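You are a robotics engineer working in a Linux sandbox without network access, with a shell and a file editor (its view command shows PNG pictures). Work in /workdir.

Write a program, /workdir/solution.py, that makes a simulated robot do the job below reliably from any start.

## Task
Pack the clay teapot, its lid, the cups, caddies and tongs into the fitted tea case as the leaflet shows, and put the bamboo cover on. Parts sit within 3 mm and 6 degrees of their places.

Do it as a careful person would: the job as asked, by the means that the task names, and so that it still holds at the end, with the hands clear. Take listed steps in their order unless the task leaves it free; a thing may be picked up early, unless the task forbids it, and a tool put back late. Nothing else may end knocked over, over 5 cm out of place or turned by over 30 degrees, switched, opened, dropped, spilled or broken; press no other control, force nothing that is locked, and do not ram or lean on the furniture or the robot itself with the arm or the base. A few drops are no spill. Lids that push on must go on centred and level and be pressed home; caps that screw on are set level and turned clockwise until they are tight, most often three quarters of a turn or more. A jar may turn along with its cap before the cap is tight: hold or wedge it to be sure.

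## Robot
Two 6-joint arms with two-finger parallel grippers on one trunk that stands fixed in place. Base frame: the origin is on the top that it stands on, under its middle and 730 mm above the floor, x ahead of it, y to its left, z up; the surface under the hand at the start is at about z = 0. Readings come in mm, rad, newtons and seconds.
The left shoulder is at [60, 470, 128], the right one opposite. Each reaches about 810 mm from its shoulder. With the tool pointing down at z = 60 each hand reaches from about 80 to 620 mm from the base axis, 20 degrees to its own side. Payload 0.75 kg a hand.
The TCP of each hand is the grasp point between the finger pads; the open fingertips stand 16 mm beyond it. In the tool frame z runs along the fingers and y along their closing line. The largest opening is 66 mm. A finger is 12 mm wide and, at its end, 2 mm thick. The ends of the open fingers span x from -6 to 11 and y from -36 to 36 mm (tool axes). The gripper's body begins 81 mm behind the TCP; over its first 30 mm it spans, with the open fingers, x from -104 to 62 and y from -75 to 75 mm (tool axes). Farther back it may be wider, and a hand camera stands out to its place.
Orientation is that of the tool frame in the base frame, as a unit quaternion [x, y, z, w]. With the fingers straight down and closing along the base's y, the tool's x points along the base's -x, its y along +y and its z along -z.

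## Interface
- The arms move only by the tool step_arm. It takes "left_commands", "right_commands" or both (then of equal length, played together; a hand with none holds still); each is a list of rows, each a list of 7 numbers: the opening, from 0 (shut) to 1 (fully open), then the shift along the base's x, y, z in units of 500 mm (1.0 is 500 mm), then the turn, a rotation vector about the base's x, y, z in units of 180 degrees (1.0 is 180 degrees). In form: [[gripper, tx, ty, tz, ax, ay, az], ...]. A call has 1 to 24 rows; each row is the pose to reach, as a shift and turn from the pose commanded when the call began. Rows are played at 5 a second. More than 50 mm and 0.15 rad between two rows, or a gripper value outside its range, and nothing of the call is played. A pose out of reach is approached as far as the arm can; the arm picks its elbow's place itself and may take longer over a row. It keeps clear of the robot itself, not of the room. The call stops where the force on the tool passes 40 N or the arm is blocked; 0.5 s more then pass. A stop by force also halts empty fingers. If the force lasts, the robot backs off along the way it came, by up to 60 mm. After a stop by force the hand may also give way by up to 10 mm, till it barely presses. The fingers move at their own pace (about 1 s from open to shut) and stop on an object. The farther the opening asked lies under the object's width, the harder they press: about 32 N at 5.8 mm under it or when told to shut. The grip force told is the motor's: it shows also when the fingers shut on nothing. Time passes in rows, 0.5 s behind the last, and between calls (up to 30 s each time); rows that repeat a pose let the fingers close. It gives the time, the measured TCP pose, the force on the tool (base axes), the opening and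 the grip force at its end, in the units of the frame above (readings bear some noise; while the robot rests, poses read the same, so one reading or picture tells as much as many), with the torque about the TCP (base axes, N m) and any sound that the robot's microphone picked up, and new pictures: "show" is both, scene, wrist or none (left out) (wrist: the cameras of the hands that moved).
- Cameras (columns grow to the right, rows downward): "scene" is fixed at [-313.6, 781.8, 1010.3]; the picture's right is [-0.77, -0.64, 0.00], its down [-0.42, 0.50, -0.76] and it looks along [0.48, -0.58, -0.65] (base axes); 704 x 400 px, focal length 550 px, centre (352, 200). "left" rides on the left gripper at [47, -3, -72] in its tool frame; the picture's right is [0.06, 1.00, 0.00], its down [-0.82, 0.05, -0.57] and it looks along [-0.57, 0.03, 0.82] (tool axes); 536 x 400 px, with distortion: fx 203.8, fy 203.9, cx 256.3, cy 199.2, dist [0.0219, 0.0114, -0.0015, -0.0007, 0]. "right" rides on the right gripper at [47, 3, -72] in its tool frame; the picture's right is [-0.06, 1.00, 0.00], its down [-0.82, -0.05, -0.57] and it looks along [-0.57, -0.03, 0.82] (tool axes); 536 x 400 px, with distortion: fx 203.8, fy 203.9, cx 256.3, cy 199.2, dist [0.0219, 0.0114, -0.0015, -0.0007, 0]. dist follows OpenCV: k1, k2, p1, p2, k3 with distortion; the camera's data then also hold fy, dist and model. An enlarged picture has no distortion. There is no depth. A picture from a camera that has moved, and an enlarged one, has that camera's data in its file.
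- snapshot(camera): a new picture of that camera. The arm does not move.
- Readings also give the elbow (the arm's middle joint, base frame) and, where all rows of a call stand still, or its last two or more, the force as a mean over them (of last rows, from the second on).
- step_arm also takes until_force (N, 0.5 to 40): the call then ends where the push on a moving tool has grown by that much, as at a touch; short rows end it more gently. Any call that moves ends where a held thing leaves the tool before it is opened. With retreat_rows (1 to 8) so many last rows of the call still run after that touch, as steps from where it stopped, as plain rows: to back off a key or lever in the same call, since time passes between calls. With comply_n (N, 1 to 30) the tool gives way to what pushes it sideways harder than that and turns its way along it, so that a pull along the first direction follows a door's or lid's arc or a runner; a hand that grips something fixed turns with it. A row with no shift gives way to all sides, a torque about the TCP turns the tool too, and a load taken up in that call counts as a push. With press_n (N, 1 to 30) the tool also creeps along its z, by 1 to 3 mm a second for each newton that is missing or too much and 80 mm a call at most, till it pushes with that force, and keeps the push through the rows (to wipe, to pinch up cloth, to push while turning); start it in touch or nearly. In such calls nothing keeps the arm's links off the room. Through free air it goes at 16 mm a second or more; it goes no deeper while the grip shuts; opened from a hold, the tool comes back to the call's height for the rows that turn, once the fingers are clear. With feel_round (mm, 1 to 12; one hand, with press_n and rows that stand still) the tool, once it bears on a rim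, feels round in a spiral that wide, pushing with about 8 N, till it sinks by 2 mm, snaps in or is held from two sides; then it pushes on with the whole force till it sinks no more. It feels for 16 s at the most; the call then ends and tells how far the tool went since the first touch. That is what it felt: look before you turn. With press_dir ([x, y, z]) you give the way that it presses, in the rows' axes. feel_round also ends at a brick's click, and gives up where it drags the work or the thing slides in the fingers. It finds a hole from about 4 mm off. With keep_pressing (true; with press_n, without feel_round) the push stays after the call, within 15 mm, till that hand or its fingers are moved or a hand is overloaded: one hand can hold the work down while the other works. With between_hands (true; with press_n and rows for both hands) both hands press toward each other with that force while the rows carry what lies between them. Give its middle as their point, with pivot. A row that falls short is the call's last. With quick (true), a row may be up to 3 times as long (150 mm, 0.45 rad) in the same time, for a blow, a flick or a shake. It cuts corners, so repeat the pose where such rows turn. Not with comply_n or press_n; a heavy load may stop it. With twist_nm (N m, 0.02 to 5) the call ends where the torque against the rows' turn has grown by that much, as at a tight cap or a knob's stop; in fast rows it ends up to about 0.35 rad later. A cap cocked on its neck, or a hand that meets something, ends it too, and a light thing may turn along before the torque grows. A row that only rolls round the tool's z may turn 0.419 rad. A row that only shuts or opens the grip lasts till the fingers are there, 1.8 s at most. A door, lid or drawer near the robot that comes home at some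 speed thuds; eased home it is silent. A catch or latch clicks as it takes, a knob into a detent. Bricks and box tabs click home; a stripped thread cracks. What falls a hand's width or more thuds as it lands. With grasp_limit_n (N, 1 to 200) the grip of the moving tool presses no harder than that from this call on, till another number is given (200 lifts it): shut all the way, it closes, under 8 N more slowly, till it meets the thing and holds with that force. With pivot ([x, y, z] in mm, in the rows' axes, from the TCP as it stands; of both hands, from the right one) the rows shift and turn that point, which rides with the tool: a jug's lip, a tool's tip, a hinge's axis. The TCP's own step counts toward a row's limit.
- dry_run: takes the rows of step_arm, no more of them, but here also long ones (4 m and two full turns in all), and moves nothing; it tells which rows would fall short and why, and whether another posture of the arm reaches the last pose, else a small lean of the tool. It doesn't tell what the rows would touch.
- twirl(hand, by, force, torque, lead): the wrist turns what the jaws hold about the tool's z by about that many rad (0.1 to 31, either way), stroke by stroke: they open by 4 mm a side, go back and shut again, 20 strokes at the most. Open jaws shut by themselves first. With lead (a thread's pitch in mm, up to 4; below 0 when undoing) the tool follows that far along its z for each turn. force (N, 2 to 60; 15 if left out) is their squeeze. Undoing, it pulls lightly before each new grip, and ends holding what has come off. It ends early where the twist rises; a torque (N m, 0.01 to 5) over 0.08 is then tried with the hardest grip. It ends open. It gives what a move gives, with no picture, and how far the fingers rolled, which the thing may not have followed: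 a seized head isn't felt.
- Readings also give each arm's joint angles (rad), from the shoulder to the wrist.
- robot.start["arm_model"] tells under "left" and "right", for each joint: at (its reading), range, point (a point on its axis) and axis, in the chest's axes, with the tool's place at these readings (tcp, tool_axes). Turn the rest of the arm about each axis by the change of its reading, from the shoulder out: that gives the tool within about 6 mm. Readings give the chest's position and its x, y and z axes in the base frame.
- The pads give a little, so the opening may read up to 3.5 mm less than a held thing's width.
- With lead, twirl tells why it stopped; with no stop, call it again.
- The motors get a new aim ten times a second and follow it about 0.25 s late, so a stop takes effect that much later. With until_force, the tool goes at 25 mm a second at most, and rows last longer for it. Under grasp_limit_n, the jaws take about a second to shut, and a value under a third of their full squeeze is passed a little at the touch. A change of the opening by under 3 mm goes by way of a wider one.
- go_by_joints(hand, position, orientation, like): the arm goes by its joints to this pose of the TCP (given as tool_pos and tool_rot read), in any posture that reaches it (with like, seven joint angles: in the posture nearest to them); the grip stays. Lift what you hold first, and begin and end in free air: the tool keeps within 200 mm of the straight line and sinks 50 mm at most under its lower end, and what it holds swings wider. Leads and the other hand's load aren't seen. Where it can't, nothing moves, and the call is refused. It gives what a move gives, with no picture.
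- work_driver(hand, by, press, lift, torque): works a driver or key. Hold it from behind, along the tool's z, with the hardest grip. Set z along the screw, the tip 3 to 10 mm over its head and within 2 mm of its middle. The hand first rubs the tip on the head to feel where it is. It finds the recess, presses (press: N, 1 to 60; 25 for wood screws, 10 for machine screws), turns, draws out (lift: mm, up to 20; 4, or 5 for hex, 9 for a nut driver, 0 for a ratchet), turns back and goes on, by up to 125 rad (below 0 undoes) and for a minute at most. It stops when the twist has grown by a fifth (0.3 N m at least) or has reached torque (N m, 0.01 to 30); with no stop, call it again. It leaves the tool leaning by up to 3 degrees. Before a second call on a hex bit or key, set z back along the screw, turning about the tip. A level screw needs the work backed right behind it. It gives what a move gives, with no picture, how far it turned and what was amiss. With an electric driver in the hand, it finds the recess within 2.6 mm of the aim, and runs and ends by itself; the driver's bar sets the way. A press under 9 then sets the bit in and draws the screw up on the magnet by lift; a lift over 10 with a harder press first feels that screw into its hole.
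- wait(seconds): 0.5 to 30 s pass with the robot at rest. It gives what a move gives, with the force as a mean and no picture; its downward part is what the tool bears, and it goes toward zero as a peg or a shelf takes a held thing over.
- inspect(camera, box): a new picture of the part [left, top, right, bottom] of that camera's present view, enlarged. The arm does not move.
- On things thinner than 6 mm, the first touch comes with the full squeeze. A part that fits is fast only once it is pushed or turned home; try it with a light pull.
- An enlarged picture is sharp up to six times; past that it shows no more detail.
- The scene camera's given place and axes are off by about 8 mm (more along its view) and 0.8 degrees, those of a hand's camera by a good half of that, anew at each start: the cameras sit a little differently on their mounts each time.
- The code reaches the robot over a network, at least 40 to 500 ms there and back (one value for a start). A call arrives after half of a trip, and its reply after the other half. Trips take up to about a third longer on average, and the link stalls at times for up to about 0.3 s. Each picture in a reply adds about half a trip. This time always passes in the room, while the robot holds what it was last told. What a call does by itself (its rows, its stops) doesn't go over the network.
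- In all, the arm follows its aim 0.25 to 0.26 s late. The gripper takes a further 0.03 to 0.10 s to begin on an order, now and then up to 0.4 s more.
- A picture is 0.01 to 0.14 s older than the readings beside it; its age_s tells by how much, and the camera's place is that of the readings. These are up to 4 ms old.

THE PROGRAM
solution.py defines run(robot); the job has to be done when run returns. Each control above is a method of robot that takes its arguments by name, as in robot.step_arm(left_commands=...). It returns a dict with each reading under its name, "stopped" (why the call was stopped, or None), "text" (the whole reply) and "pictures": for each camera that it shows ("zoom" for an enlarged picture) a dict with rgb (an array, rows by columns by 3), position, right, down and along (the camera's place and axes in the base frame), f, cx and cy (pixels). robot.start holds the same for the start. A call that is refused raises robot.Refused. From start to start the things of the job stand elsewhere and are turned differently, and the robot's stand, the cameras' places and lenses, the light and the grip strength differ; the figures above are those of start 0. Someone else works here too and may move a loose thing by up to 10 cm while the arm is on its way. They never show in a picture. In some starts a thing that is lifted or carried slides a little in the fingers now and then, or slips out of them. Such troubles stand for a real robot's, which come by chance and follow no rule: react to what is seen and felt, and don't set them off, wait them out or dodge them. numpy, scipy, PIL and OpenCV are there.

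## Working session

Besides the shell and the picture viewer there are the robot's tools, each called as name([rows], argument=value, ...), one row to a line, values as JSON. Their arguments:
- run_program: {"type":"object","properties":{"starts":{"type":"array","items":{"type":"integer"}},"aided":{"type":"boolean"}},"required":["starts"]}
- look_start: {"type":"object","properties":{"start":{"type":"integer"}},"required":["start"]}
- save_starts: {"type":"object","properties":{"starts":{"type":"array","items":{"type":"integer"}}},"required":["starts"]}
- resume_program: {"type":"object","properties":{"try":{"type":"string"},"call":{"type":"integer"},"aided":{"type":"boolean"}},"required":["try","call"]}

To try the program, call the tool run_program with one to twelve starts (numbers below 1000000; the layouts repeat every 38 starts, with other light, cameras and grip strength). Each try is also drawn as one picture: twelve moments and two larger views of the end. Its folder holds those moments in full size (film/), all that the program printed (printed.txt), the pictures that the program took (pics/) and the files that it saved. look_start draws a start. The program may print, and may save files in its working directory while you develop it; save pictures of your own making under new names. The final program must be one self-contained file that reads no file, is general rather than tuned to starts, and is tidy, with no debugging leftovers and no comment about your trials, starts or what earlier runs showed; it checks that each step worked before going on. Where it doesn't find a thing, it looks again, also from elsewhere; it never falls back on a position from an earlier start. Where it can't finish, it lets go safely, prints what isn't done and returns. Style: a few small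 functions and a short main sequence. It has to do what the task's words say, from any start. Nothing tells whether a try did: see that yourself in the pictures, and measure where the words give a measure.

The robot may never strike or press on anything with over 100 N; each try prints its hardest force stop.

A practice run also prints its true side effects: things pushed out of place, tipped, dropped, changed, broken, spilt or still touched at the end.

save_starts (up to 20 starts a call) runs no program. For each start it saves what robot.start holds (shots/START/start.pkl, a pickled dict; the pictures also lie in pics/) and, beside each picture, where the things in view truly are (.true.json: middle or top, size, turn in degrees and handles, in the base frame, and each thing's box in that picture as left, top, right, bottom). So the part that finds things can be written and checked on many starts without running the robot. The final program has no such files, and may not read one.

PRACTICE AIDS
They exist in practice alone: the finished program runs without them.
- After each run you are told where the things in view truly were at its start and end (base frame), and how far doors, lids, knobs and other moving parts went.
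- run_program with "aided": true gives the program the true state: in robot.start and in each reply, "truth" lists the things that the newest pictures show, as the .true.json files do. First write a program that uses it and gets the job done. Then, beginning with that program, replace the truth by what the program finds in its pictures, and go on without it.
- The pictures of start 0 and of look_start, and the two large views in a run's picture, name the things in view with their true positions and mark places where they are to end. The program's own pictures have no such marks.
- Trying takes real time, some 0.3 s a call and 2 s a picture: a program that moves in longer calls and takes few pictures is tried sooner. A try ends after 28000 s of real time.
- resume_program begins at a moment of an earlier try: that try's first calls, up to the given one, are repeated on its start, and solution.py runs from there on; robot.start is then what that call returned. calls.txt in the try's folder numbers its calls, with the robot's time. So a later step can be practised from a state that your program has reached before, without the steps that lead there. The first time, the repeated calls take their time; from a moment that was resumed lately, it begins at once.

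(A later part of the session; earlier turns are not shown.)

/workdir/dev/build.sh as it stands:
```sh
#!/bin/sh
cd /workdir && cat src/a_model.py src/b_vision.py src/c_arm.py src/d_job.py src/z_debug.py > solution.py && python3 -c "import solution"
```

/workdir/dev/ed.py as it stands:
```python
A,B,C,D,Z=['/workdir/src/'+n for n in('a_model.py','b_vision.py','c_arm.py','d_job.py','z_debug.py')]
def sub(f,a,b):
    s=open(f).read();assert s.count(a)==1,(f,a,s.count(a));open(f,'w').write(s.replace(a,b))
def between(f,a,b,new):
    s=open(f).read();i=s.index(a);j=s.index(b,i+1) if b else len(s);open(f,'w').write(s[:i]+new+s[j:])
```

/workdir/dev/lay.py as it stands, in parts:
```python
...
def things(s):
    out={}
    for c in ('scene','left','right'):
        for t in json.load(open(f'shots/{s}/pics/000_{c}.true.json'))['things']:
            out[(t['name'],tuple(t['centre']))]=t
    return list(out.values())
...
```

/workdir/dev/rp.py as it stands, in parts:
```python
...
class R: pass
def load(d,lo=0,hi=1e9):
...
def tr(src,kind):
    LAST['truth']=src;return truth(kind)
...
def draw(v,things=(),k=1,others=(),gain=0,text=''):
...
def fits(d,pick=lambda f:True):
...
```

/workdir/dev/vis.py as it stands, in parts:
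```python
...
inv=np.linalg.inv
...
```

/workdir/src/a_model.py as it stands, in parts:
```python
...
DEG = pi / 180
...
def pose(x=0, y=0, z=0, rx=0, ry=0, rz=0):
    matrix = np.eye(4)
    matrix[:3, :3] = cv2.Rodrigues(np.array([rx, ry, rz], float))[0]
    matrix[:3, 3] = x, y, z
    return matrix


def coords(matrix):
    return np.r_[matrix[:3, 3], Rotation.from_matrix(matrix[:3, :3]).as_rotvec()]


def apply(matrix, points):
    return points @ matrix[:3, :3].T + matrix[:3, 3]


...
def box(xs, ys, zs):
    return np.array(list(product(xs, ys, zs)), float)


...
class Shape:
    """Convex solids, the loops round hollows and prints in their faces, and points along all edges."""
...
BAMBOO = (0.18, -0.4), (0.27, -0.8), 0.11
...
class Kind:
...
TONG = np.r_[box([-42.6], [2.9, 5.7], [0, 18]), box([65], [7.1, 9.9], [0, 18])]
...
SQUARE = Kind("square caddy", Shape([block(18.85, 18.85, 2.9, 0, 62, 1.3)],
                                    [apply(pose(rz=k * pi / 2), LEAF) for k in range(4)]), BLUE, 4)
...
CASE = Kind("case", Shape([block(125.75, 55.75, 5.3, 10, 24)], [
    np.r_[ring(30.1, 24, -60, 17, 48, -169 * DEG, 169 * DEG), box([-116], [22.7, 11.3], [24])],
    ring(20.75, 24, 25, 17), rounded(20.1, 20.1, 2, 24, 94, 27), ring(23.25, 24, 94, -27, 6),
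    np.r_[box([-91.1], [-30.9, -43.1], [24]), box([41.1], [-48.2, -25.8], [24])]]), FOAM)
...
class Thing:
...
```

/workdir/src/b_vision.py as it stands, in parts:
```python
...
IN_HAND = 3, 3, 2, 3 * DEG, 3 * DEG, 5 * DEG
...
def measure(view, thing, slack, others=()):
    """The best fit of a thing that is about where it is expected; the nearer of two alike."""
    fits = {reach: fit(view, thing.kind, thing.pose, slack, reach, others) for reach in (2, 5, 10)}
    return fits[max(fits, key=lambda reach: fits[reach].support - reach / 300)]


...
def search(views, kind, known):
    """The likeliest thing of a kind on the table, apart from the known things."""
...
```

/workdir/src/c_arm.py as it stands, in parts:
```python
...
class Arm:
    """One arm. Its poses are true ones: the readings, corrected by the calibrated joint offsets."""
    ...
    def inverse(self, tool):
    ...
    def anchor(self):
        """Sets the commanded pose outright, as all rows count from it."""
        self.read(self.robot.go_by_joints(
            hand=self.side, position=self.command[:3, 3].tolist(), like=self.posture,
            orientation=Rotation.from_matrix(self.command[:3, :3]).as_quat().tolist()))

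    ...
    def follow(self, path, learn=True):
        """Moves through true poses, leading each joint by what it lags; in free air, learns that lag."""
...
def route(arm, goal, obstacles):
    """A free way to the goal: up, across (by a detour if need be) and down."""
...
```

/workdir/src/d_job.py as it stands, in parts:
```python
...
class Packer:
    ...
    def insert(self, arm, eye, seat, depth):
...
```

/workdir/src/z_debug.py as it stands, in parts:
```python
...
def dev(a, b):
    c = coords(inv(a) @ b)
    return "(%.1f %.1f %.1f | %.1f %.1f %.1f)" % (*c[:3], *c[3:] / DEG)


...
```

```bash
cd /workdir; cat > dev/t23.py <<'E'
from rp import *
import collections
O=collections.defaultdict(list)
SEATED=3,3,.2,.2*DEG,.2*DEG,5*DEG
for d in sys.argv[1:]:
  for f,v in fits(d,lambda f:'check' in f['by'] and f['kind'] not in('case','cover')):
    K=f['K'];tg=f['case']@f['seat'];T=v.truth
    t=min(tr(T,K),key=lambda t:norm(apply(inv(tr(T,CASE)[0].pose@f['seat']),t.centre)-K.shape.middle))
    true=apply(inv(tr(T,CASE)[0].pose@f['seat']),t.centre)-K.shape.middle
    a=f['T'];b=measure(v,Thing(K,tg),SEATED,f['O'])
    top=K.shape.middle*[1,1,2]
    O[K.name].append(np.r_[true[:2],apply(inv(tg)@a.pose,top)-top,coords(inv(tg)@a.pose)[3:5]/DEG,coords(inv(tg)@b.pose)[:2],a.support,b.support])
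for k,x in O.items():
    x=np.array(x);e1=norm(x[:,2:4]-x[:,:2],axis=1);e2=norm(x[:,7:9]-x[:,:2],axis=1)
    print(k,len(x),'true',np.percentile(norm(x[:,:2],axis=1),[50,100]),'free top err',np.percentile(e1,[50,90,100]),'seated err',np.percentile(e2,[50,90,100]),'z',np.percentile(x[:,4],[0,50,100]),'tilt',norm(x[:,5:7],axis=1).max().round(1),'dsup',np.percentile(x[:,10]-x[:,9],[0,10,50,100]))
E
cd dev; OMP_NUM_THREADS=1 python3 t23.py ../runs/010*; cd ..; grep -n "square" runs/010_start15/notes.txt | cut -c1-170
```

```text
tongs 14 true [1.01 2.07] free top err [0.74 0.89 1.53] seated err [0.57 0.84 0.85] z [-1.02  3.21  3.96] tilt 1.5 dsup [-0.02 -0.01 -0.01  0.01]
teapot 7 true [0.82 2.33] free top err [1.04 1.13 1.16] seated err [0.93 1.2  1.23] z [-0.38  0.12  0.58] tilt 0.7 dsup [-0.06 -0.03 -0.    0.01]
lid 7 true [1.   1.23] free top err [1.17 2.01 2.25] seated err [0.8  1.6  2.06] z [-0.55  0.03  0.59] tilt 2.4 dsup [-0.05 -0.03 -0.01  0.02]
cup 30 true [1.   2.03] free top err [0.58 0.89 1.3 ] seated err [0.49 0.78 1.2 ] z [-1.65 -0.38  0.59] tilt 1.8 dsup [-0.08 -0.05 -0.01  0.03]
square caddy 6 true [1.06 1.41] free top err [0.81 1.21 1.22] seated err [0.79 1.11 1.23] z [-0.6   0.18  0.49] tilt 2.5 dsup [-0.13 -0.11 -0.08 -0.06]
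six-sided caddy 6 true [1.15 1.48] free top err [0.94 1.2  1.31] seated err [0.74 1.16 1.34] z [-1.61  0.13  0.95] tilt 1.5 dsup [-0.13 -0.07 -0.01  0.03]
15:58 FOUND square caddy 0.50 [209. -27.  30.] (-3.1 0.3 -1.3 | 0.2 0.0 89.2)
202:237 PLAN square caddy 0.73 left lean -10.00 [-1.33  0.58  1.31  0.15  1.16 -1.01] [-1.03  0.42  1.53 -0.11  1.04  0.58]
203:240  see square caddy 0.46 (-0.8 -1.8 -0.1 | -0.1 0.0 0.5)
205:242  see square caddy 0.43 (0.0 0.3 0.5 | -0.0 -0.0 -0.2)
207:244  see square caddy 0.40 (0.2 -0.3 -0.1 | -0.1 -0.1 0.5)
211:249  see square caddy 0.51 (1.1 1.1 -0.9 | -0.5 0.6 1.1) miss (0.6 2.0 50.1 | -0.4 0.6 1.2) TRUE(1.0 4.0 34.0 yaw -89 tilt 1)
214:251  see square caddy 0.37 (-0.1 0.1 0.2 | 0.2 0.2 0.3) miss (0.5 0.0 31.4 | 0.2 0.3 0.4) TRUE(0.0 0.0 16.0 yaw -90 tilt 0)
217:253  see square caddy 0.39 (-0.2 0.8 -1.0 | 1.1 0.1 -0.5) miss (-0.5 0.4 20.6 | 1.2 0.3 -0.5) TRUE(-1.0 -1.0 7.0 yaw -90 tilt 0)
225:260  see square caddy 0.48 (-0.9 1.7 -1.5 | 1.6 1.0 -1.7) miss (1.0 -1.5 38.5 | 0.6 0.4 -2.1) TRUE(2.0 -2.0 27.0 yaw -90 tilt 0)
228:262  see square caddy 0.41 (-0.0 -0.1 -0.8 | 0.0 0.2 0.7) miss (-0.1 1.4 29.4 | 0.0 0.2 0.8) TRUE(0.0 2.0 18.0 yaw -88 tilt 1)
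231:264  see square caddy 0.35 (-0.5 0.7 -0.3 | 0.9 0.6 -0.4) miss (-1.1 2.0 16.2 | 1.3 0.8 -0.4) TRUE(0.0 1.0 5.0 yaw -89 tilt 0)
240:272  see square caddy 0.53 (-0.5 1.8 -0.6 | 1.7 0.7 0.7) miss (1.8 0.4 34.6 | 0.9 0.4 0.9) TRUE(2.0 0.0 25.0 yaw -89 tilt 1)
243:274  see square caddy 0.53 (0.1 0.0 0.1 | 0.1 -0.1 0.1) miss (0.4 -1.3 32.5 | -0.5 -0.2 0.3) TRUE(0.0 -1.0 23.0 yaw -89 tilt 0)
246:276  see square caddy 0.42 (-0.2 0.3 0.8 | 0.3 0.1 -0.4) miss (-1.6 1.0 18.1 | 0.8 0.3 -0.3) TRUE(-1.0 1.0 7.0 yaw -89 tilt 1)
261:301 FOUND square caddy 0.57 [210. -29.  30.] (-1.0 -1.9 -0.8 | 0.0 -0.1 90.1)
262:301 PLAN square caddy 0.75 left lean -10.00 [-1.33  0.59  1.29  0.16  1.17 -1.02] [-1.04  0.43  1.52 -0.1   1.05  0.58]
263:305  see square caddy 0.44 (1.8 0.1 0.0 | -0.0 -0.1 -0.4)
265:307  see square caddy 0.43 (-0.1 -0.3 -0.3 | -0.1 -0.0 0.2)
267:309  see square caddy 0.44 (0.3 0.2 0.2 | -0.1 -0.0 0.3)
271:314  see square caddy 0.62 (1.5 0.5 0.5 | -0.7 0.1 1.3) miss (0.8 3.2 50.6 | -0.7 0.2 1.7) TRUE(0.0 4.0 50.0 yaw -89 tilt 0)
274:316  see square caddy 0.55 (0.0 -0.1 -0.1 | -0.2 -0.0 0.4) miss (0.2 0.1 30.3 | -0.3 -0.1 0.4) TRUE(0.0 0.0 31.0 yaw -91 tilt 1)
277:318  see square caddy 0.54 (0.1 -0.1 0.0 | -0.1 -0.1 0.0) miss (-0.1 0.6 21.6 | 0.3 -0.2 0.1) TRUE(0.0 1.0 22.0 yaw -91 tilt 1)
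288:329 CHECK square caddy 0.58 (-0.5 0.5 -0.9 | -0.2 -0.1 -1.7) miss (-0.6 0.5 -0.6 | -0.3 0.0 -1.2) TRUE(-1.0 1.0 0.0 yaw -91 tilt 0)
```

```bash
cd /workdir; python3 - <<'E'
import sys;sys.path.insert(0,'dev')
from ed import *
between(A,'TONG = ','TEAPOT = ','''TONG = np.r_[box([-41], [2.95, 5.95], [0, 18]), box([65], [7, 10], [0, 18])]
TONGS = Kind("tongs", Shape([TONG, TONG * [1, -1, 1], np.r_[
    box([-65], [-5, 5], [0, 18]), box([-41], [-5.95, 5.95], [0, 18])]]), BAMBOO)
''')
E
dev/build.sh; cat > dev/t24.py <<'E'
from rp import *
ims=[]
for f,v in fits('../runs/010_start15',lambda f:f['kind']=='square caddy' and f['i'] in(249,260,314)):
    for dz in(0,8,16):
        t=measure(v,Thing(SQUARE,pose(z=-dz)@f['guess']),IN_HAND,f['O']);print(v.i,dz,t.support,dev(f['guess'],t.pose))
        if dz!=8:ims.append(draw(v,[t],2,f['O'])[150:650,300:750])
cv2.imwrite('a.png',np.vstack([np.hstack(ims[k::2]) for k in(0,1)]))
E
cd dev; OMP_NUM_THREADS=1 python3 t24.py
```

```text
249 0 0.4140435043646365 (1.0 1.4 0.2 | 0.3 0.8 1.1)
249 8 0.4228550837590144 (0.1 1.7 -9.3 | -0.9 0.5 -4.5)
249 16 0.6305766712535511 (1.3 0.3 -16.3 | -1.1 0.4 1.7)
260 0 0.3633957294502644 (-0.4 1.0 1.0 | 1.4 0.9 0.7)
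260 8 0.4597475640127592 (-1.0 1.4 -10.3 | 0.5 0.8 -2.4)
260 16 0.6089755619797751 (-0.2 0.3 -14.0 | 0.1 0.4 0.3)
314 0 0.6688162231445313 (1.9 0.0 0.2 | -0.6 -0.2 0.7)
314 8 0.4210724097031813 (3.2 -1.9 -6.3 | 0.4 0.4 0.3)
314 16 0.41586601187329775 (0.9 0.7 -15.3 | -1.0 0.1 -1.6)
```

View /workdir/dev/a.png

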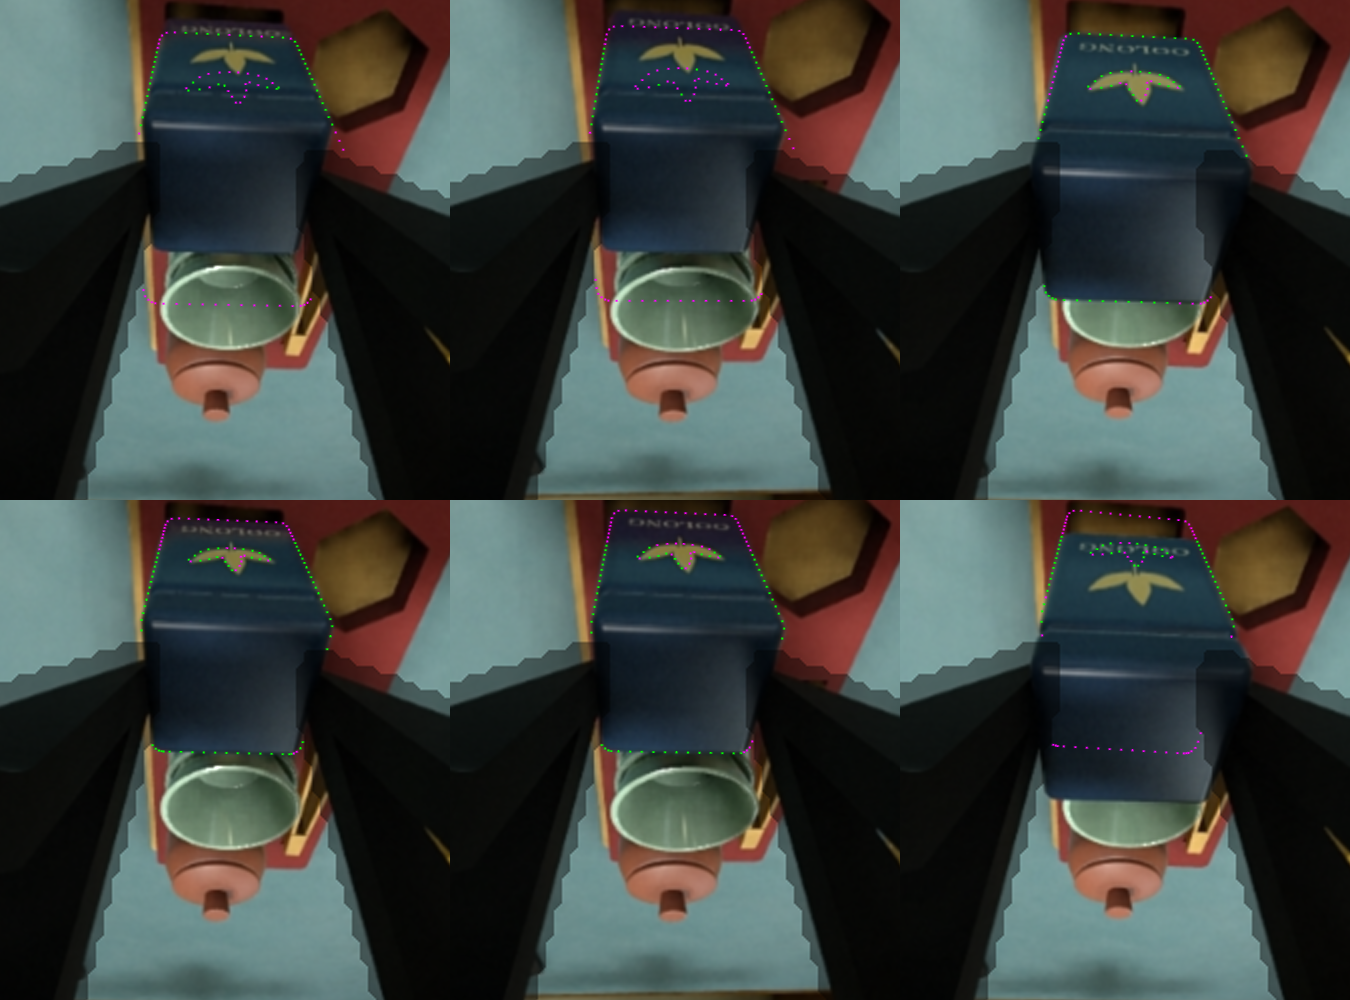

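```bash
cd /workdir; for d in runs/010*; do echo $d $(grep -A3 "shut" $d/notes.txt | grep "miss (" | sed -E 's/^[0-9]+  see ([a-z]{3})[a-z -]* [0-9.]+ \(([-0-9.]+) ([-0-9.]+) ([-0-9.]+).*miss \([-0-9.]+ [-0-9.]+ ([-0-9.]+).*TRUE\([-0-9.]+ [-0-9.]+ ([-0-9.]+) .*tilt ([0-9]+).*/\1:\4,\5,\6,t\7/'); done; grep -B4 "TROUBLE" runs/010_start7/notes.txt | cut -c1-260 | head -50; grep -B3 "TROUBLE" runs/010_start15/notes.txt | cut -c1-260 | tail -5
```

```text
runs/010_start0 ton:-0.5,47.5,47.0,t0 tea:0.0,47.8,46.0,t1 lid:-1.4,46.9,47.0,t1 cup:-0.6,51.3,50.0,t1 cup:-0.5,48.6,47.0,t0 cup:-0.1,38.6,37.0,t2 cup:0.6,50.7,49.0,t3 cup:-1.0,45.4,46.0,t0 cup:0.1,49.0,49.0,t1 squ:-0.2,46.3,46.0,t1 six:0.2,49.0,48.0,t0 cov:-2.5,92.4,91.0,t1 cov:-2.6,93.7,95.0,t1 cov:0.9,98.8,97.0,t1
runs/010_start10 ton:-0.9,47.6,46.0,t0 tea:-0.2,47.7,46.0,t0 lid:-0.6,48.8,49.0,t1 cup:-0.2,51.5,51.0,t1 cup:0.2,51.4,50.0,t1 cup:-0.4,41.8,41.0,t1 cup:-0.3,43.5,43.0,t1 squ:0.2,49.7,49.0,t0 six:0.4,48.1,48.0,t0 cov:0.1,94.1,91.0,t1
runs/010_start15 ton:-0.6,45.9,45.0,t0 tea:-0.3,42.8,41.0,t1 lid:-0.4,44.0,42.0,t1 cup:-0.2,51.1,49.0,t1 cup:-0.3,47.5,46.0,t0 cup:-0.3,43.9,43.0,t1 cup:-0.1,45.5,45.0,t1 squ:-0.9,50.1,34.0,t1 squ:0.5,50.6,50.0,t0 six:-0.0,48.5,48.0,t0 cov:-1.1,92.3,91.0,t1
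runs/010_start20 ton:-0.7,50.0,49.0,t0 tea:0.0,49.9,49.0,t0 lid:0.2,44.3,44.0,t1 cup:0.6,51.3,50.0,t0 cup:0.6,45.8,45.0,t0 cup:0.7,41.8,42.0,t1 cup:0.4,44.5,44.0,t1 cup:0.4,48.7,48.0,t1 squ:-0.0,46.8,47.0,t0 six:0.3,51.7,52.0,t0 cov:-4.8,91.7,90.0,t0 cov:-3.6,92.6,97.0,t0 cov:0.0,95.2,95.0,t1 cov:-1.1,99.2,101.0,t0 cov:-0.0,97.2,98.0,t0 cov:-0.4,97.3,98.0,t0
runs/010_start4 ton:0.1,52.1,51.0,t1 tea:-0.2,45.7,44.0,t1 lid:0.1,43.1,42.0,t1 cup:-0.0,50.6,50.0,t0 cup:0.0,47.4,47.0,t1 cup:0.3,42.9,42.0,t1
runs/010_start5 ton:0.2,49.9,47.0,t1 ton:-0.7,49.6,46.0,t1 ton:-1.1,49.1,45.0,t1 tea:-0.4,48.0,47.0,t0 lid:-0.1,47.7,47.0,t1 cup:0.0,52.0,51.0,t0 cup:-0.0,43.1,44.0,t0 cup:-0.0,42.1,40.0,t2 cup:0.1,48.3,48.0,t0 squ:0.0,42.5,42.0,t1 six:0.4,50.3,51.0,t1 cov:-3.8,95.3,96.0,t1 cov:2.3,103.0,106.0,t0 cov:-2.2,97.4,99.0,t0 cov:-2.1,94.5,97.0,t0 cov:-2.6,93.6,95.0,t0 cov:-2.6,96.3,99.0,t0
runs/010_start7 ton:1.3,53.0,50.0,t2 ton:-0.6,48.8,45.0,t1 ton:-1.0,48.7,44.0,t1 ton:-0.2,50.3,45.0,t0 ton:-1.3,50.2,46.0,t1 tea:-0.1,44.0,43.0,t1 lid:-0.3,46.5,45.0,t1 cup:-0.3,48.6,47.0,t0 cup:0.3,47.1,46.0,t0 cup:-0.1,46.1,45.0,t0 cup:0.4,47.8,47.0,t1 squ:0.4,48.1,48.0,t1 six:0.3,50.4,51.0,t0 cov:-1.4,91.9,89.0,t1
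runs/010_start8 ton:-0.4,53.1,51.0,t1
79   glide lower 41.97 (-0.9 -0.1 -1.8 | 0.0 -0.4 0.2) [-1.1, -1.8, 8.6]
81   glide release 105.95 (-0.0 0.5 0.0 | 0.1 0.1 -0.1) [-0.3, -0.5, -7.0]
83  see case 0.87 (0.4 -0.5 0.2 | 0.3 0.2 -0.1)
83 CHECK tongs 0.92 (0.0 -1.0 0.9 | -0.4 0.6 0.1) miss (0.3 -0.6 3.4 | -0.2 0.1 0.0) TRUE(0.3 -0.4 0.0 yaw 1 tilt 0)
83 TROUBLE it does not sit right ['run', 'run', 'pack', 'check']
--
106   glide lower 43.22 (-0.9 0.2 -1.5 | -0.1 -0.3 0.1) [3.0, -4.7, 14.7]
108   glide release 105.92 (0.6 -0.6 0.5 | -0.2 -0.1 -0.0) [-0.7, -0.7, -7.3]
110  see case 0.82 (-0.2 -0.6 -0.1 | 0.2 0.3 -0.0)
110 CHECK tongs 0.92 (0.6 -0.2 0.8 | 0.1 0.3 0.2) miss (1.4 0.6 3.2 | 0.3 0.1 0.1) TRUE(1.4 0.6 0.0 yaw 1 tilt 0)
110 TROUBLE it does not sit right ['run', 'run', 'pack', 'check']
--
133   glide lower 44.64 (-1.7 0.6 -2.2 | -0.1 -0.4 0.0) [2.5, -3.2, 11.2]
135   glide release 107.96 (-0.2 -0.7 -0.5 | -0.0 -0.2 0.1) [-0.3, -1.0, -7.3]
137  see case 0.81 (0.3 -0.6 0.1 | 0.2 0.2 -0.1)
137 CHECK tongs 0.91 (0.1 -0.9 0.5 | 0.0 -0.1 0.0) miss (1.2 0.3 3.7 | 0.1 -0.4 0.1) TRUE(0.4 0.6 0.0 yaw 1 tilt 0)
137 TROUBLE it does not sit right ['run', 'run', 'pack', 'check']
--
160   glide lower 42.45 (-0.3 -0.3 -2.5 | 0.1 -0.1 0.0) [0.4, 1.5, 8.7]
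162   glide release 105.85 (-0.5 0.5 -1.9 | -0.1 0.0 -0.0) [-0.9, -0.8, -8.0]
164  see case 0.89 (0.1 0.0 -0.1 | 0.2 0.2 0.1)
164 CHECK tongs 0.92 (0.1 -0.9 0.8 | -0.4 0.2 0.0) miss (-0.1 -1.3 4.0 | -0.5 0.2 -0.1) TRUE(0.3 -1.4 0.0 yaw 0 tilt 0)
164 TROUBLE it does not sit right ['run', 'run', 'pack', 'check']
--
312   glide take 46.64 (0.1 -0.5 -0.0 | 0.2 -0.0 0.5) [1.1, 1.1, 5.8]
313   shut 53.70
314   glide take 85.39 (-2.0 0.4 -3.1 | -0.5 -0.7 -0.3) [-1.1, 1.6, -8.8]
315 REPLY step_arm stopped in row 7 (right hand): the held thing left the tool; the commanded pose is now the measured one ["right joints allow a turn about the tool's z of: [3.142, -2.793]", 'stopped in row 7 (right hand): the held thing left the tool; the co
315 TROUBLE the fingers do not hold it ['insert', 'travel', 'follow', 'play']
--
333   glide take 46.66 (0.3 -0.5 0.8 | -0.0 -0.0 0.3) [-1.0, 0.5, 5.3]
334   shut 53.70
335   glide take 85.00 (0.1 0.1 -0.2 | -0.3 -0.0 -0.4) [-0.9, 1.4, -8.4]
336 REPLY step_arm stopped in row 11 (right hand): the held thing left the tool; the commanded pose is now the measured one ["right joints allow a turn about the tool's z of: [3.316, -2.618]", 'stopped in row 11 (right hand): the held thing left the tool; the 
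336 TROUBLE the fingers do not hold it ['insert', 'travel', 'follow', 'play']
--
379  see cup 0.79 (-0.4 0.2 0.3 | -0.1 0.1 -0.9)
380   glide take 46.40 (0.2 -1.0 0.2 | 0.0 -0.1 -0.3) [1.3, -1.5, 5.4]
381   shut 53.00
382 REPLY step_arm stopped in row 4 (right hand): the held thing left the tool; the commanded pose is now the measured one ["right joints allow a turn about the tool's z of: [4.189, -1.745]", 'stopped in row 4 (right hand): the held thing left the tool; the co
382 TROUBLE the fingers do not hold it ['take', 'glide', 'follow', 'play']
--
337   glide take 60.46 (0.7 0.3 1.5 | -0.0 -0.3 0.2) [1.9, 1.0, 5.1]
338   shut 37.10
339 REPLY step_arm stopped in row 4 (right hand): the held thing left the tool; the commanded pose is now the measured one ["right joints allow a turn about the tool's z of: [2.967, -2.967]", 'stopped in row 4 (right hand): the held thing left the tool; the co
339 TROUBLE the fingers do not hold it ['take', 'glide', 'follow', 'play']
```

```bash
cd /workdir; cat src/a_model.py src/b_vision.py src/c_arm.py > solution.py; cat >> solution.py <<'E'

def run(robot):
    import pickle
    arm = Arm(robot, "right"); arm.anchor(); out = []
    arm.follow(route(arm, pose(260, -270, 200, ry=pi), []))
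    for z, rad, tan, roll in product((40, 110, 200), (-20, 0, 20, 40), (0, 25), (0, 90, 160)):
        T = [pose(60, -470, z, rz=0.7) @ pose(r, ry=pi + rad * DEG) @ pose(rx=tan * DEG) @ pose(rz=roll * DEG) for r in range(290, 59, -10)]
        rows = [[1, *(aim - arm.command)[:3, 3] / 500, *coords(aim @ inv(arm.command))[3:] / pi] for aim in T]
        try:
            out.append(((z, rad, tan, roll), T, robot.dry_run(right_commands=rows)))
        except robot.Refused as e:
            print(e)
    pickle.dump(out, open("dry.pkl", "wb"))
    print(out[7][2])
E
```

```text
(no output)
```

run_program(starts=[1], aided=true)

```text
start 1: the program ran to its end; ended at 12 s after 74 calls; force stops 0; side effects: none; picture: runs/011_start1/film.png
truly, at the start (base frame, mm): fitted tea case middle [290.0, -18.0, 12.0], turned -84.0 degrees; bamboo tongs middle [402.0, 27.0, 9.0], turned -86.0 degrees; clay teapot middle [131.0, 9.0, 30.0], turned 140.0 degrees; clay lid middle [256.0, 210.0, 13.0], turned -59.0 degrees; celadon cup middle [154.0, -200.0, 19.0], turned -173.0 degrees; celadon cup middle [336.0, -429.0, 19.0], turned -162.0 degrees; celadon cup middle [210.0, -309.0, 19.0], turned -116.0 degrees; celadon cup middle [67.0, -214.0, 19.0], turned -164.0 degrees; square caddy middle [313.0, -294.0, 31.0], turned -41.0 degrees; six-sided caddy middle [389.0, -252.0, 31.0], turned -37.0 degrees; bamboo cover middle [489.0, 254.0, 56.0], turned 110.0 degrees; leaflet middle [570.0, -225.0, 133.0], turned -88.0 degrees
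truly, at the end (base frame, mm): fitted tea case middle [290.0, -18.0, 12.0], turned -84.0 degrees; bamboo tongs middle [402.0, 27.0, 9.0], turned -86.0 degrees; clay teapot middle [131.0, 9.0, 30.0], turned 140.0 degrees; clay lid middle [256.0, 210.0, 13.0], turned -59.0 degrees; celadon cup middle [154.0, -200.0, 19.0], turned -173.0 degrees; celadon cup middle [336.0, -429.0, 19.0], turned -162.0 degrees; celadon cup middle [210.0, -309.0, 19.0], turned -116.0 degrees; celadon cup middle [67.0, -214.0, 19.0], turned -164.0 degrees; square caddy middle [313.0, -294.0, 31.0], turned -41.0 degrees; six-sided caddy middle [389.0, -252.0, 31.0], turned -37.0 degrees; bamboo cover middle [489.0, 254.0, 56.0], turned 110.0 degrees; leaflet middle [570.0, -225.0, 133.0], turned -88.0 degrees
{'stopped': None, 'text': "right hand would fall short: row 13, 14, 15, 16, 17, 18, 19, 20, 21, 22, 23, 24 (row 13: the arm would meet the robot's body; short by 6.0 mm and 0.0 rad; no clear posture reaches the last pose from here)", 'right hand would fall short': "row 13, 14, 15, 16, 17, 18, 19, 20, 21, 22, 23, 24 (row 13: the arm would meet the robot's body; short by 6.0 mm and 0.0 rad; no clear posture reaches the last pose from here)", 'truth': [{'name': 'fitted tea case', 'centre': [290.0, -18.0, 12.0], 'size': [264.0, 124.0, 24.0], 'yaw': -84.0, 'tilt': 0, 'foot_top_z': [0.0, 24.0]}, {'name': 'bamboo tongs', 'centre': [402.0, 27.0, 9.0], 'size': [130.0, 20.0, 18.0], 'yaw': -86.0, 'tilt': 0, 'foot_top_z': [0.0, 18.0]}, {'name': 'clay teapot', 'centre': [131.0, 9.0, 30.0], 'size': [107.0, 58.0, 60.0], 'yaw': 140.0, 'tilt': 0, 'foot_top_z': [0.0, 60.0]}, {'name': 'clay lid', 'centre': [256.0, 210.0, 13.0], 'size': [49.0, 49.0, 26.0], 'yaw': -59.0, 'tilt': 0, 'foot_top_z': [0.0, 26.0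]}, {'name': 'celadon cup', 'centre': [154.0, -200.0, 19.0], 'size': [55.0, 55.0, 38.0], 'yaw': -173.0, 'tilt': 0, 'foot_top_z': [0.0, 38.0]}, {'name': 'celadon cup', 'centre': [336.0, -429.0, 19.0], 'size': [55.0, 55.0, 38.0], 'yaw': -162.0, 'tilt': 0, 'foot_top_z': [0.0, 38.0]}, {'name': 'celadon cup', 'centre': [210.0, -309.0, 19.0], 'size': [55.0, 55.0, 38.0], 'yaw': -116.0, 'tilt': 0, 'foot_top_z': [0.0, 38.0]}, {'name': 'celadon cup', 'centre': [67.0, -214.0, 19.0], 'size': [55.0, 55.0, 38.0], 'yaw': -164.0, 'tilt': 0, 'foot_top_z': [0.0, 38.0]}, {'name': 'square caddy', 'centre': [313.0, -294.0, 31.0], 'size': [38.0, 38.0, 62.0], 'yaw': -41.0, 'tilt': 0, 'foot_top_z': [0.0, 62.0]}, {'name': 'six-sided caddy', 'centre': [389.0, -252.0, 31.0], 'size': [44.0, 38.0, 62.0], 'yaw': -37.0, 'tilt': 0, 'foot_top_z': [0.0, 62.0]}, {'name': 'bamboo cover', 'centre': [489.0, 254.0, 56.0], 'size': [264.0, 124.0, 111.0], 'yaw': 110.0, 'tilt': 0, 'foot_top_z': [0.0, 111.0]}, {'name': 'leaflet', 'centre': [570.0, -225.0, 133.0], 'size': [420.0, 193.0, 265.0], 'yaw': -88.0, 'tilt': 0, 'foot_top_z': [0.0, 265.0]}], 'pictures': {}}
```

```bash
cd /workdir; dev/build.sh; cat > dev/t25.py <<'E'
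from rp import *
import re
r=R();r.start=pickle.load(open('../shots/1/start.pkl','rb'));a=Arm(r,'right')
for key,T,rep in pickle.load(open('../runs/011_start1/dry.pkl','rb')):
    m=re.search(r'\(row (\d+): ([^;]*); short by ([\d.]+)',rep['text'])
    if key[3]==160:continue
    if not m:print(key,'ok');continue
    i=int(m[1])-1;t=pose(*float(m[3])*np.array([np.cos(.7),np.sin(.7)]))@T[i];q=a.inverse(t)
    P=apply(t,np.c_[np.zeros((3,2)),[-200,-100,0]])-a.shoulder
    print(key,m[2][-12:],round(290-10*i+float(m[3])),q[[1,2,4]],norm(P[:,:2],axis=1).round())
E
cd dev; python3 t25.py
```

```text
(40, -20, 0, 0) robot's body 152 [-0.81  2.9   0.7 ] [ 84. 118. 152.]
(40, -20, 0, 90) robot's body 212 [-0.48  2.75  0.52] [144. 178. 212.]
(40, -20, 25, 0) robot's body 182 [-0.39  2.78  0.89] [147. 157. 182.]
(40, -20, 25, 90) robot's body 209 [-0.3   2.71  0.84] [170. 183. 209.]
(40, 0, 0, 0) robot's body 132 [-0.58  2.76  0.96] [132. 132. 132.]
(40, 0, 0, 90) robot's body 176 [-0.38  2.64  0.89] [176. 176. 176.]
(40, 0, 25, 0) robot's body 133 [-0.39  2.72  1.09] [158. 140. 133.]
(40, 0, 25, 90) robot's body 177 [-0.25  2.6   1.03] [196. 182. 177.]
(40, 20, 0, 0) robot's body 125 [-0.28  2.6   1.17] [193. 159. 125.]
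(40, 20, 0, 90) robot's body 159 [-0.17  2.49  1.16] [227. 193. 159.]
(40, 20, 25, 0) robot's body 124 [-0.18  2.59  1.23] [204. 161. 124.]
(40, 20, 25, 90) robot's body 159 [-0.08  2.49  1.23] [237. 195. 159.]
(40, 40, 0, 0) robot's body 131 [0.04 2.42 1.38] [260. 195. 131.]
(40, 40, 0, 90) robot's body 156 [0.1  2.33 1.41] [285. 220. 156.]
(40, 40, 25, 0) robot's body 131 [0.09 2.43 1.41] [262. 194. 131.]
(40, 40, 25, 90) robot's body 158 [0.15 2.33 1.44] [287. 220. 158.]
(110, -20, 0, 0) robot's body 80 [-1.38  2.77  1.4 ] [12. 46. 80.]
(110, -20, 0, 90) robot's body 145 [-1.    2.71  1.08] [ 77. 111. 145.]
(110, -20, 25, 0) robot's body 112 [-0.86  2.73  1.51] [ 98.  91. 112.]
(110, -20, 25, 90) robot's body 145 [-0.75  2.69  1.34] [118. 122. 145.]
(110, 0, 0, 0) robot's body 73 [-1.03  2.68  1.49] [73. 73. 73.]
(110, 0, 0, 90) robot's body 104 [-0.87  2.63  1.38] [104. 104. 104.]
(110, 0, 25, 0) robot's body 122 [-0.63  2.59  1.45] [148. 129. 122.]
(110, 0, 25, 90) robot's body 109 [-0.68  2.62  1.49] [138. 117. 109.]
(110, 20, 0, 0) robot's body 77 [-0.66  2.58  1.57] [145. 111.  77.]
(110, 20, 0, 90) robot's body 102 [-0.55  2.52  1.52] [170. 136. 102.]
(110, 20, 25, 0) robot's body 127 [-0.37  2.46  1.54] [207. 164. 127.]
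(110, 20, 25, 90) robot's body 105 [-0.45  2.52  1.57] [187. 142. 105.]
(110, 40, 0, 0) robot's body 79 [-0.33  2.5   1.67] [208. 143.  79.]
(110, 40, 0, 90) robot's body 104 [-0.24  2.42  1.66] [233. 168. 104.]
(110, 40, 25, 0) robot's body 101 [-0.21  2.44  1.69] [233. 165. 101.]
(110, 40, 25, 90) robot's body 105 [-0.19  2.43  1.69] [237. 169. 105.]
(200, -20, 0, 0) ok
(200, -20, 0, 90) ok
(200, -20, 25, 0) ok
(200, -20, 25, 90) robot's body 81 [-0.96  2.46  1.99] [87. 65. 81.]
(200, 0, 0, 0) ok
(200, 0, 0, 90) ok
(200, 0, 25, 0) ok
(200, 0, 25, 90) ok
(200, 20, 0, 0) ok
(200, 20, 0, 90) ok
(200, 20, 25, 0) ok
(200, 20, 25, 90) ok
(200, 40, 0, 0) ok
(200, 40, 0, 90) ok
(200, 40, 25, 0) ok
(200, 40, 25, 90) ok
```

```bash
cd /workdir; cat > dev/t25.py <<'E'
from rp import *
import re,lay,os
r=R();r.start=pickle.load(open('../shots/1/start.pkl','rb'));a=Arm(r,'right');L=[];K=[]
for key,T,rep in pickle.load(open('../runs/011_start1/dry.pkl','rb')):
    m=re.search(r'\(row (\d+): ([^;]*); short by ([\d.]+)',rep['text'])
    if not m:continue
    i=int(m[1])-1;t=pose(*float(m[3])*np.array([np.cos(.7),np.sin(.7)]))@T[i]
    if a.inverse(t)[2]<2.66:L.append(t);K.append(key+(290-10*i+float(m[3]),))
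res=[]
for l,h,H in product(range(20,70,10),range(0,110,10),range(0,130,16)):
    d=np.array([norm(apply(t,box([0],[-l,0,l],[-h]))-[60,-470,H],axis=1).min() for t in L]);res.append((d.max()-d[np.array(K)[:,0]==40].mean(),l,h,H,d.max(),d.min()))
print(*sorted(res)[:6],sep='\n');print(*sorted(r for r in res if r[3] in(0,128))[:3],sep='\n')
os.chdir('..')
print(sorted((round(min(np.hypot(t['centre'][0]-60,t['centre'][1]-y) for y in(470,-470))),t['name'][-6:],s) for s in range(38) for t in lay.things(s))[:25])
E
cd dev; python3 t25.py
```

```text
(np.float64(119.34868337173253), 20, 60, 128, np.float64(312.1292262169381), np.float64(93.91485505499116))
(np.float64(120.83398376836172), 20, 70, 128, np.float64(315.824396120408), np.float64(98.79271228182775))
(np.float64(121.5825357224914), 30, 70, 128, np.float64(312.5312504863567), np.float64(90.4433524367601))
(np.float64(122.44373836956078), 40, 70, 128, np.float64(309.5262765522683), np.float64(82.46211251235319))
(np.float64(122.55681193458526), 20, 80, 128, np.float64(320.2344959528144), np.float64(104.4030650891055))
(np.float64(123.29263070201773), 30, 80, 128, np.float64(316.98716968340943), np.float64(96.54014708917734))
(np.float64(119.34868337173253), 20, 60, 128, np.float64(312.1292262169381), np.float64(93.91485505499116))
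(np.float64(120.83398376836172), 20, 70, 128, np.float64(315.824396120408), np.float64(98.79271228182775))
(np.float64(121.5825357224914), 30, 70, 128, np.float64(312.5312504863567), np.float64(90.4433524367601))
[(138, ' caddy', 7), (141, 'on cup', 32), (150, 'on cup', 26), (151, 'on cup', 8), (153, 'on cup', 37), (156, 'on cup', 4), (156, 'on cup', 28), (161, 'teapot', 7), (165, 'on cup', 25), (168, 'teapot', 9), (174, ' caddy', 18), (174, 'teapot', 26), (178, 'on cup', 35), (179, 'on cup', 20), (179, 'teapot', 32), (180, 'teapot', 22), (181, ' caddy', 30), (182, 'on cup', 16), (183, 'teapot', 13), (184, 'on cup', 6), (184, 'teapot', 31), (185, 'on cup', 0), (185, 'on cup', 27), (186, ' caddy', 8), (188, 'teapot', 5)]
```

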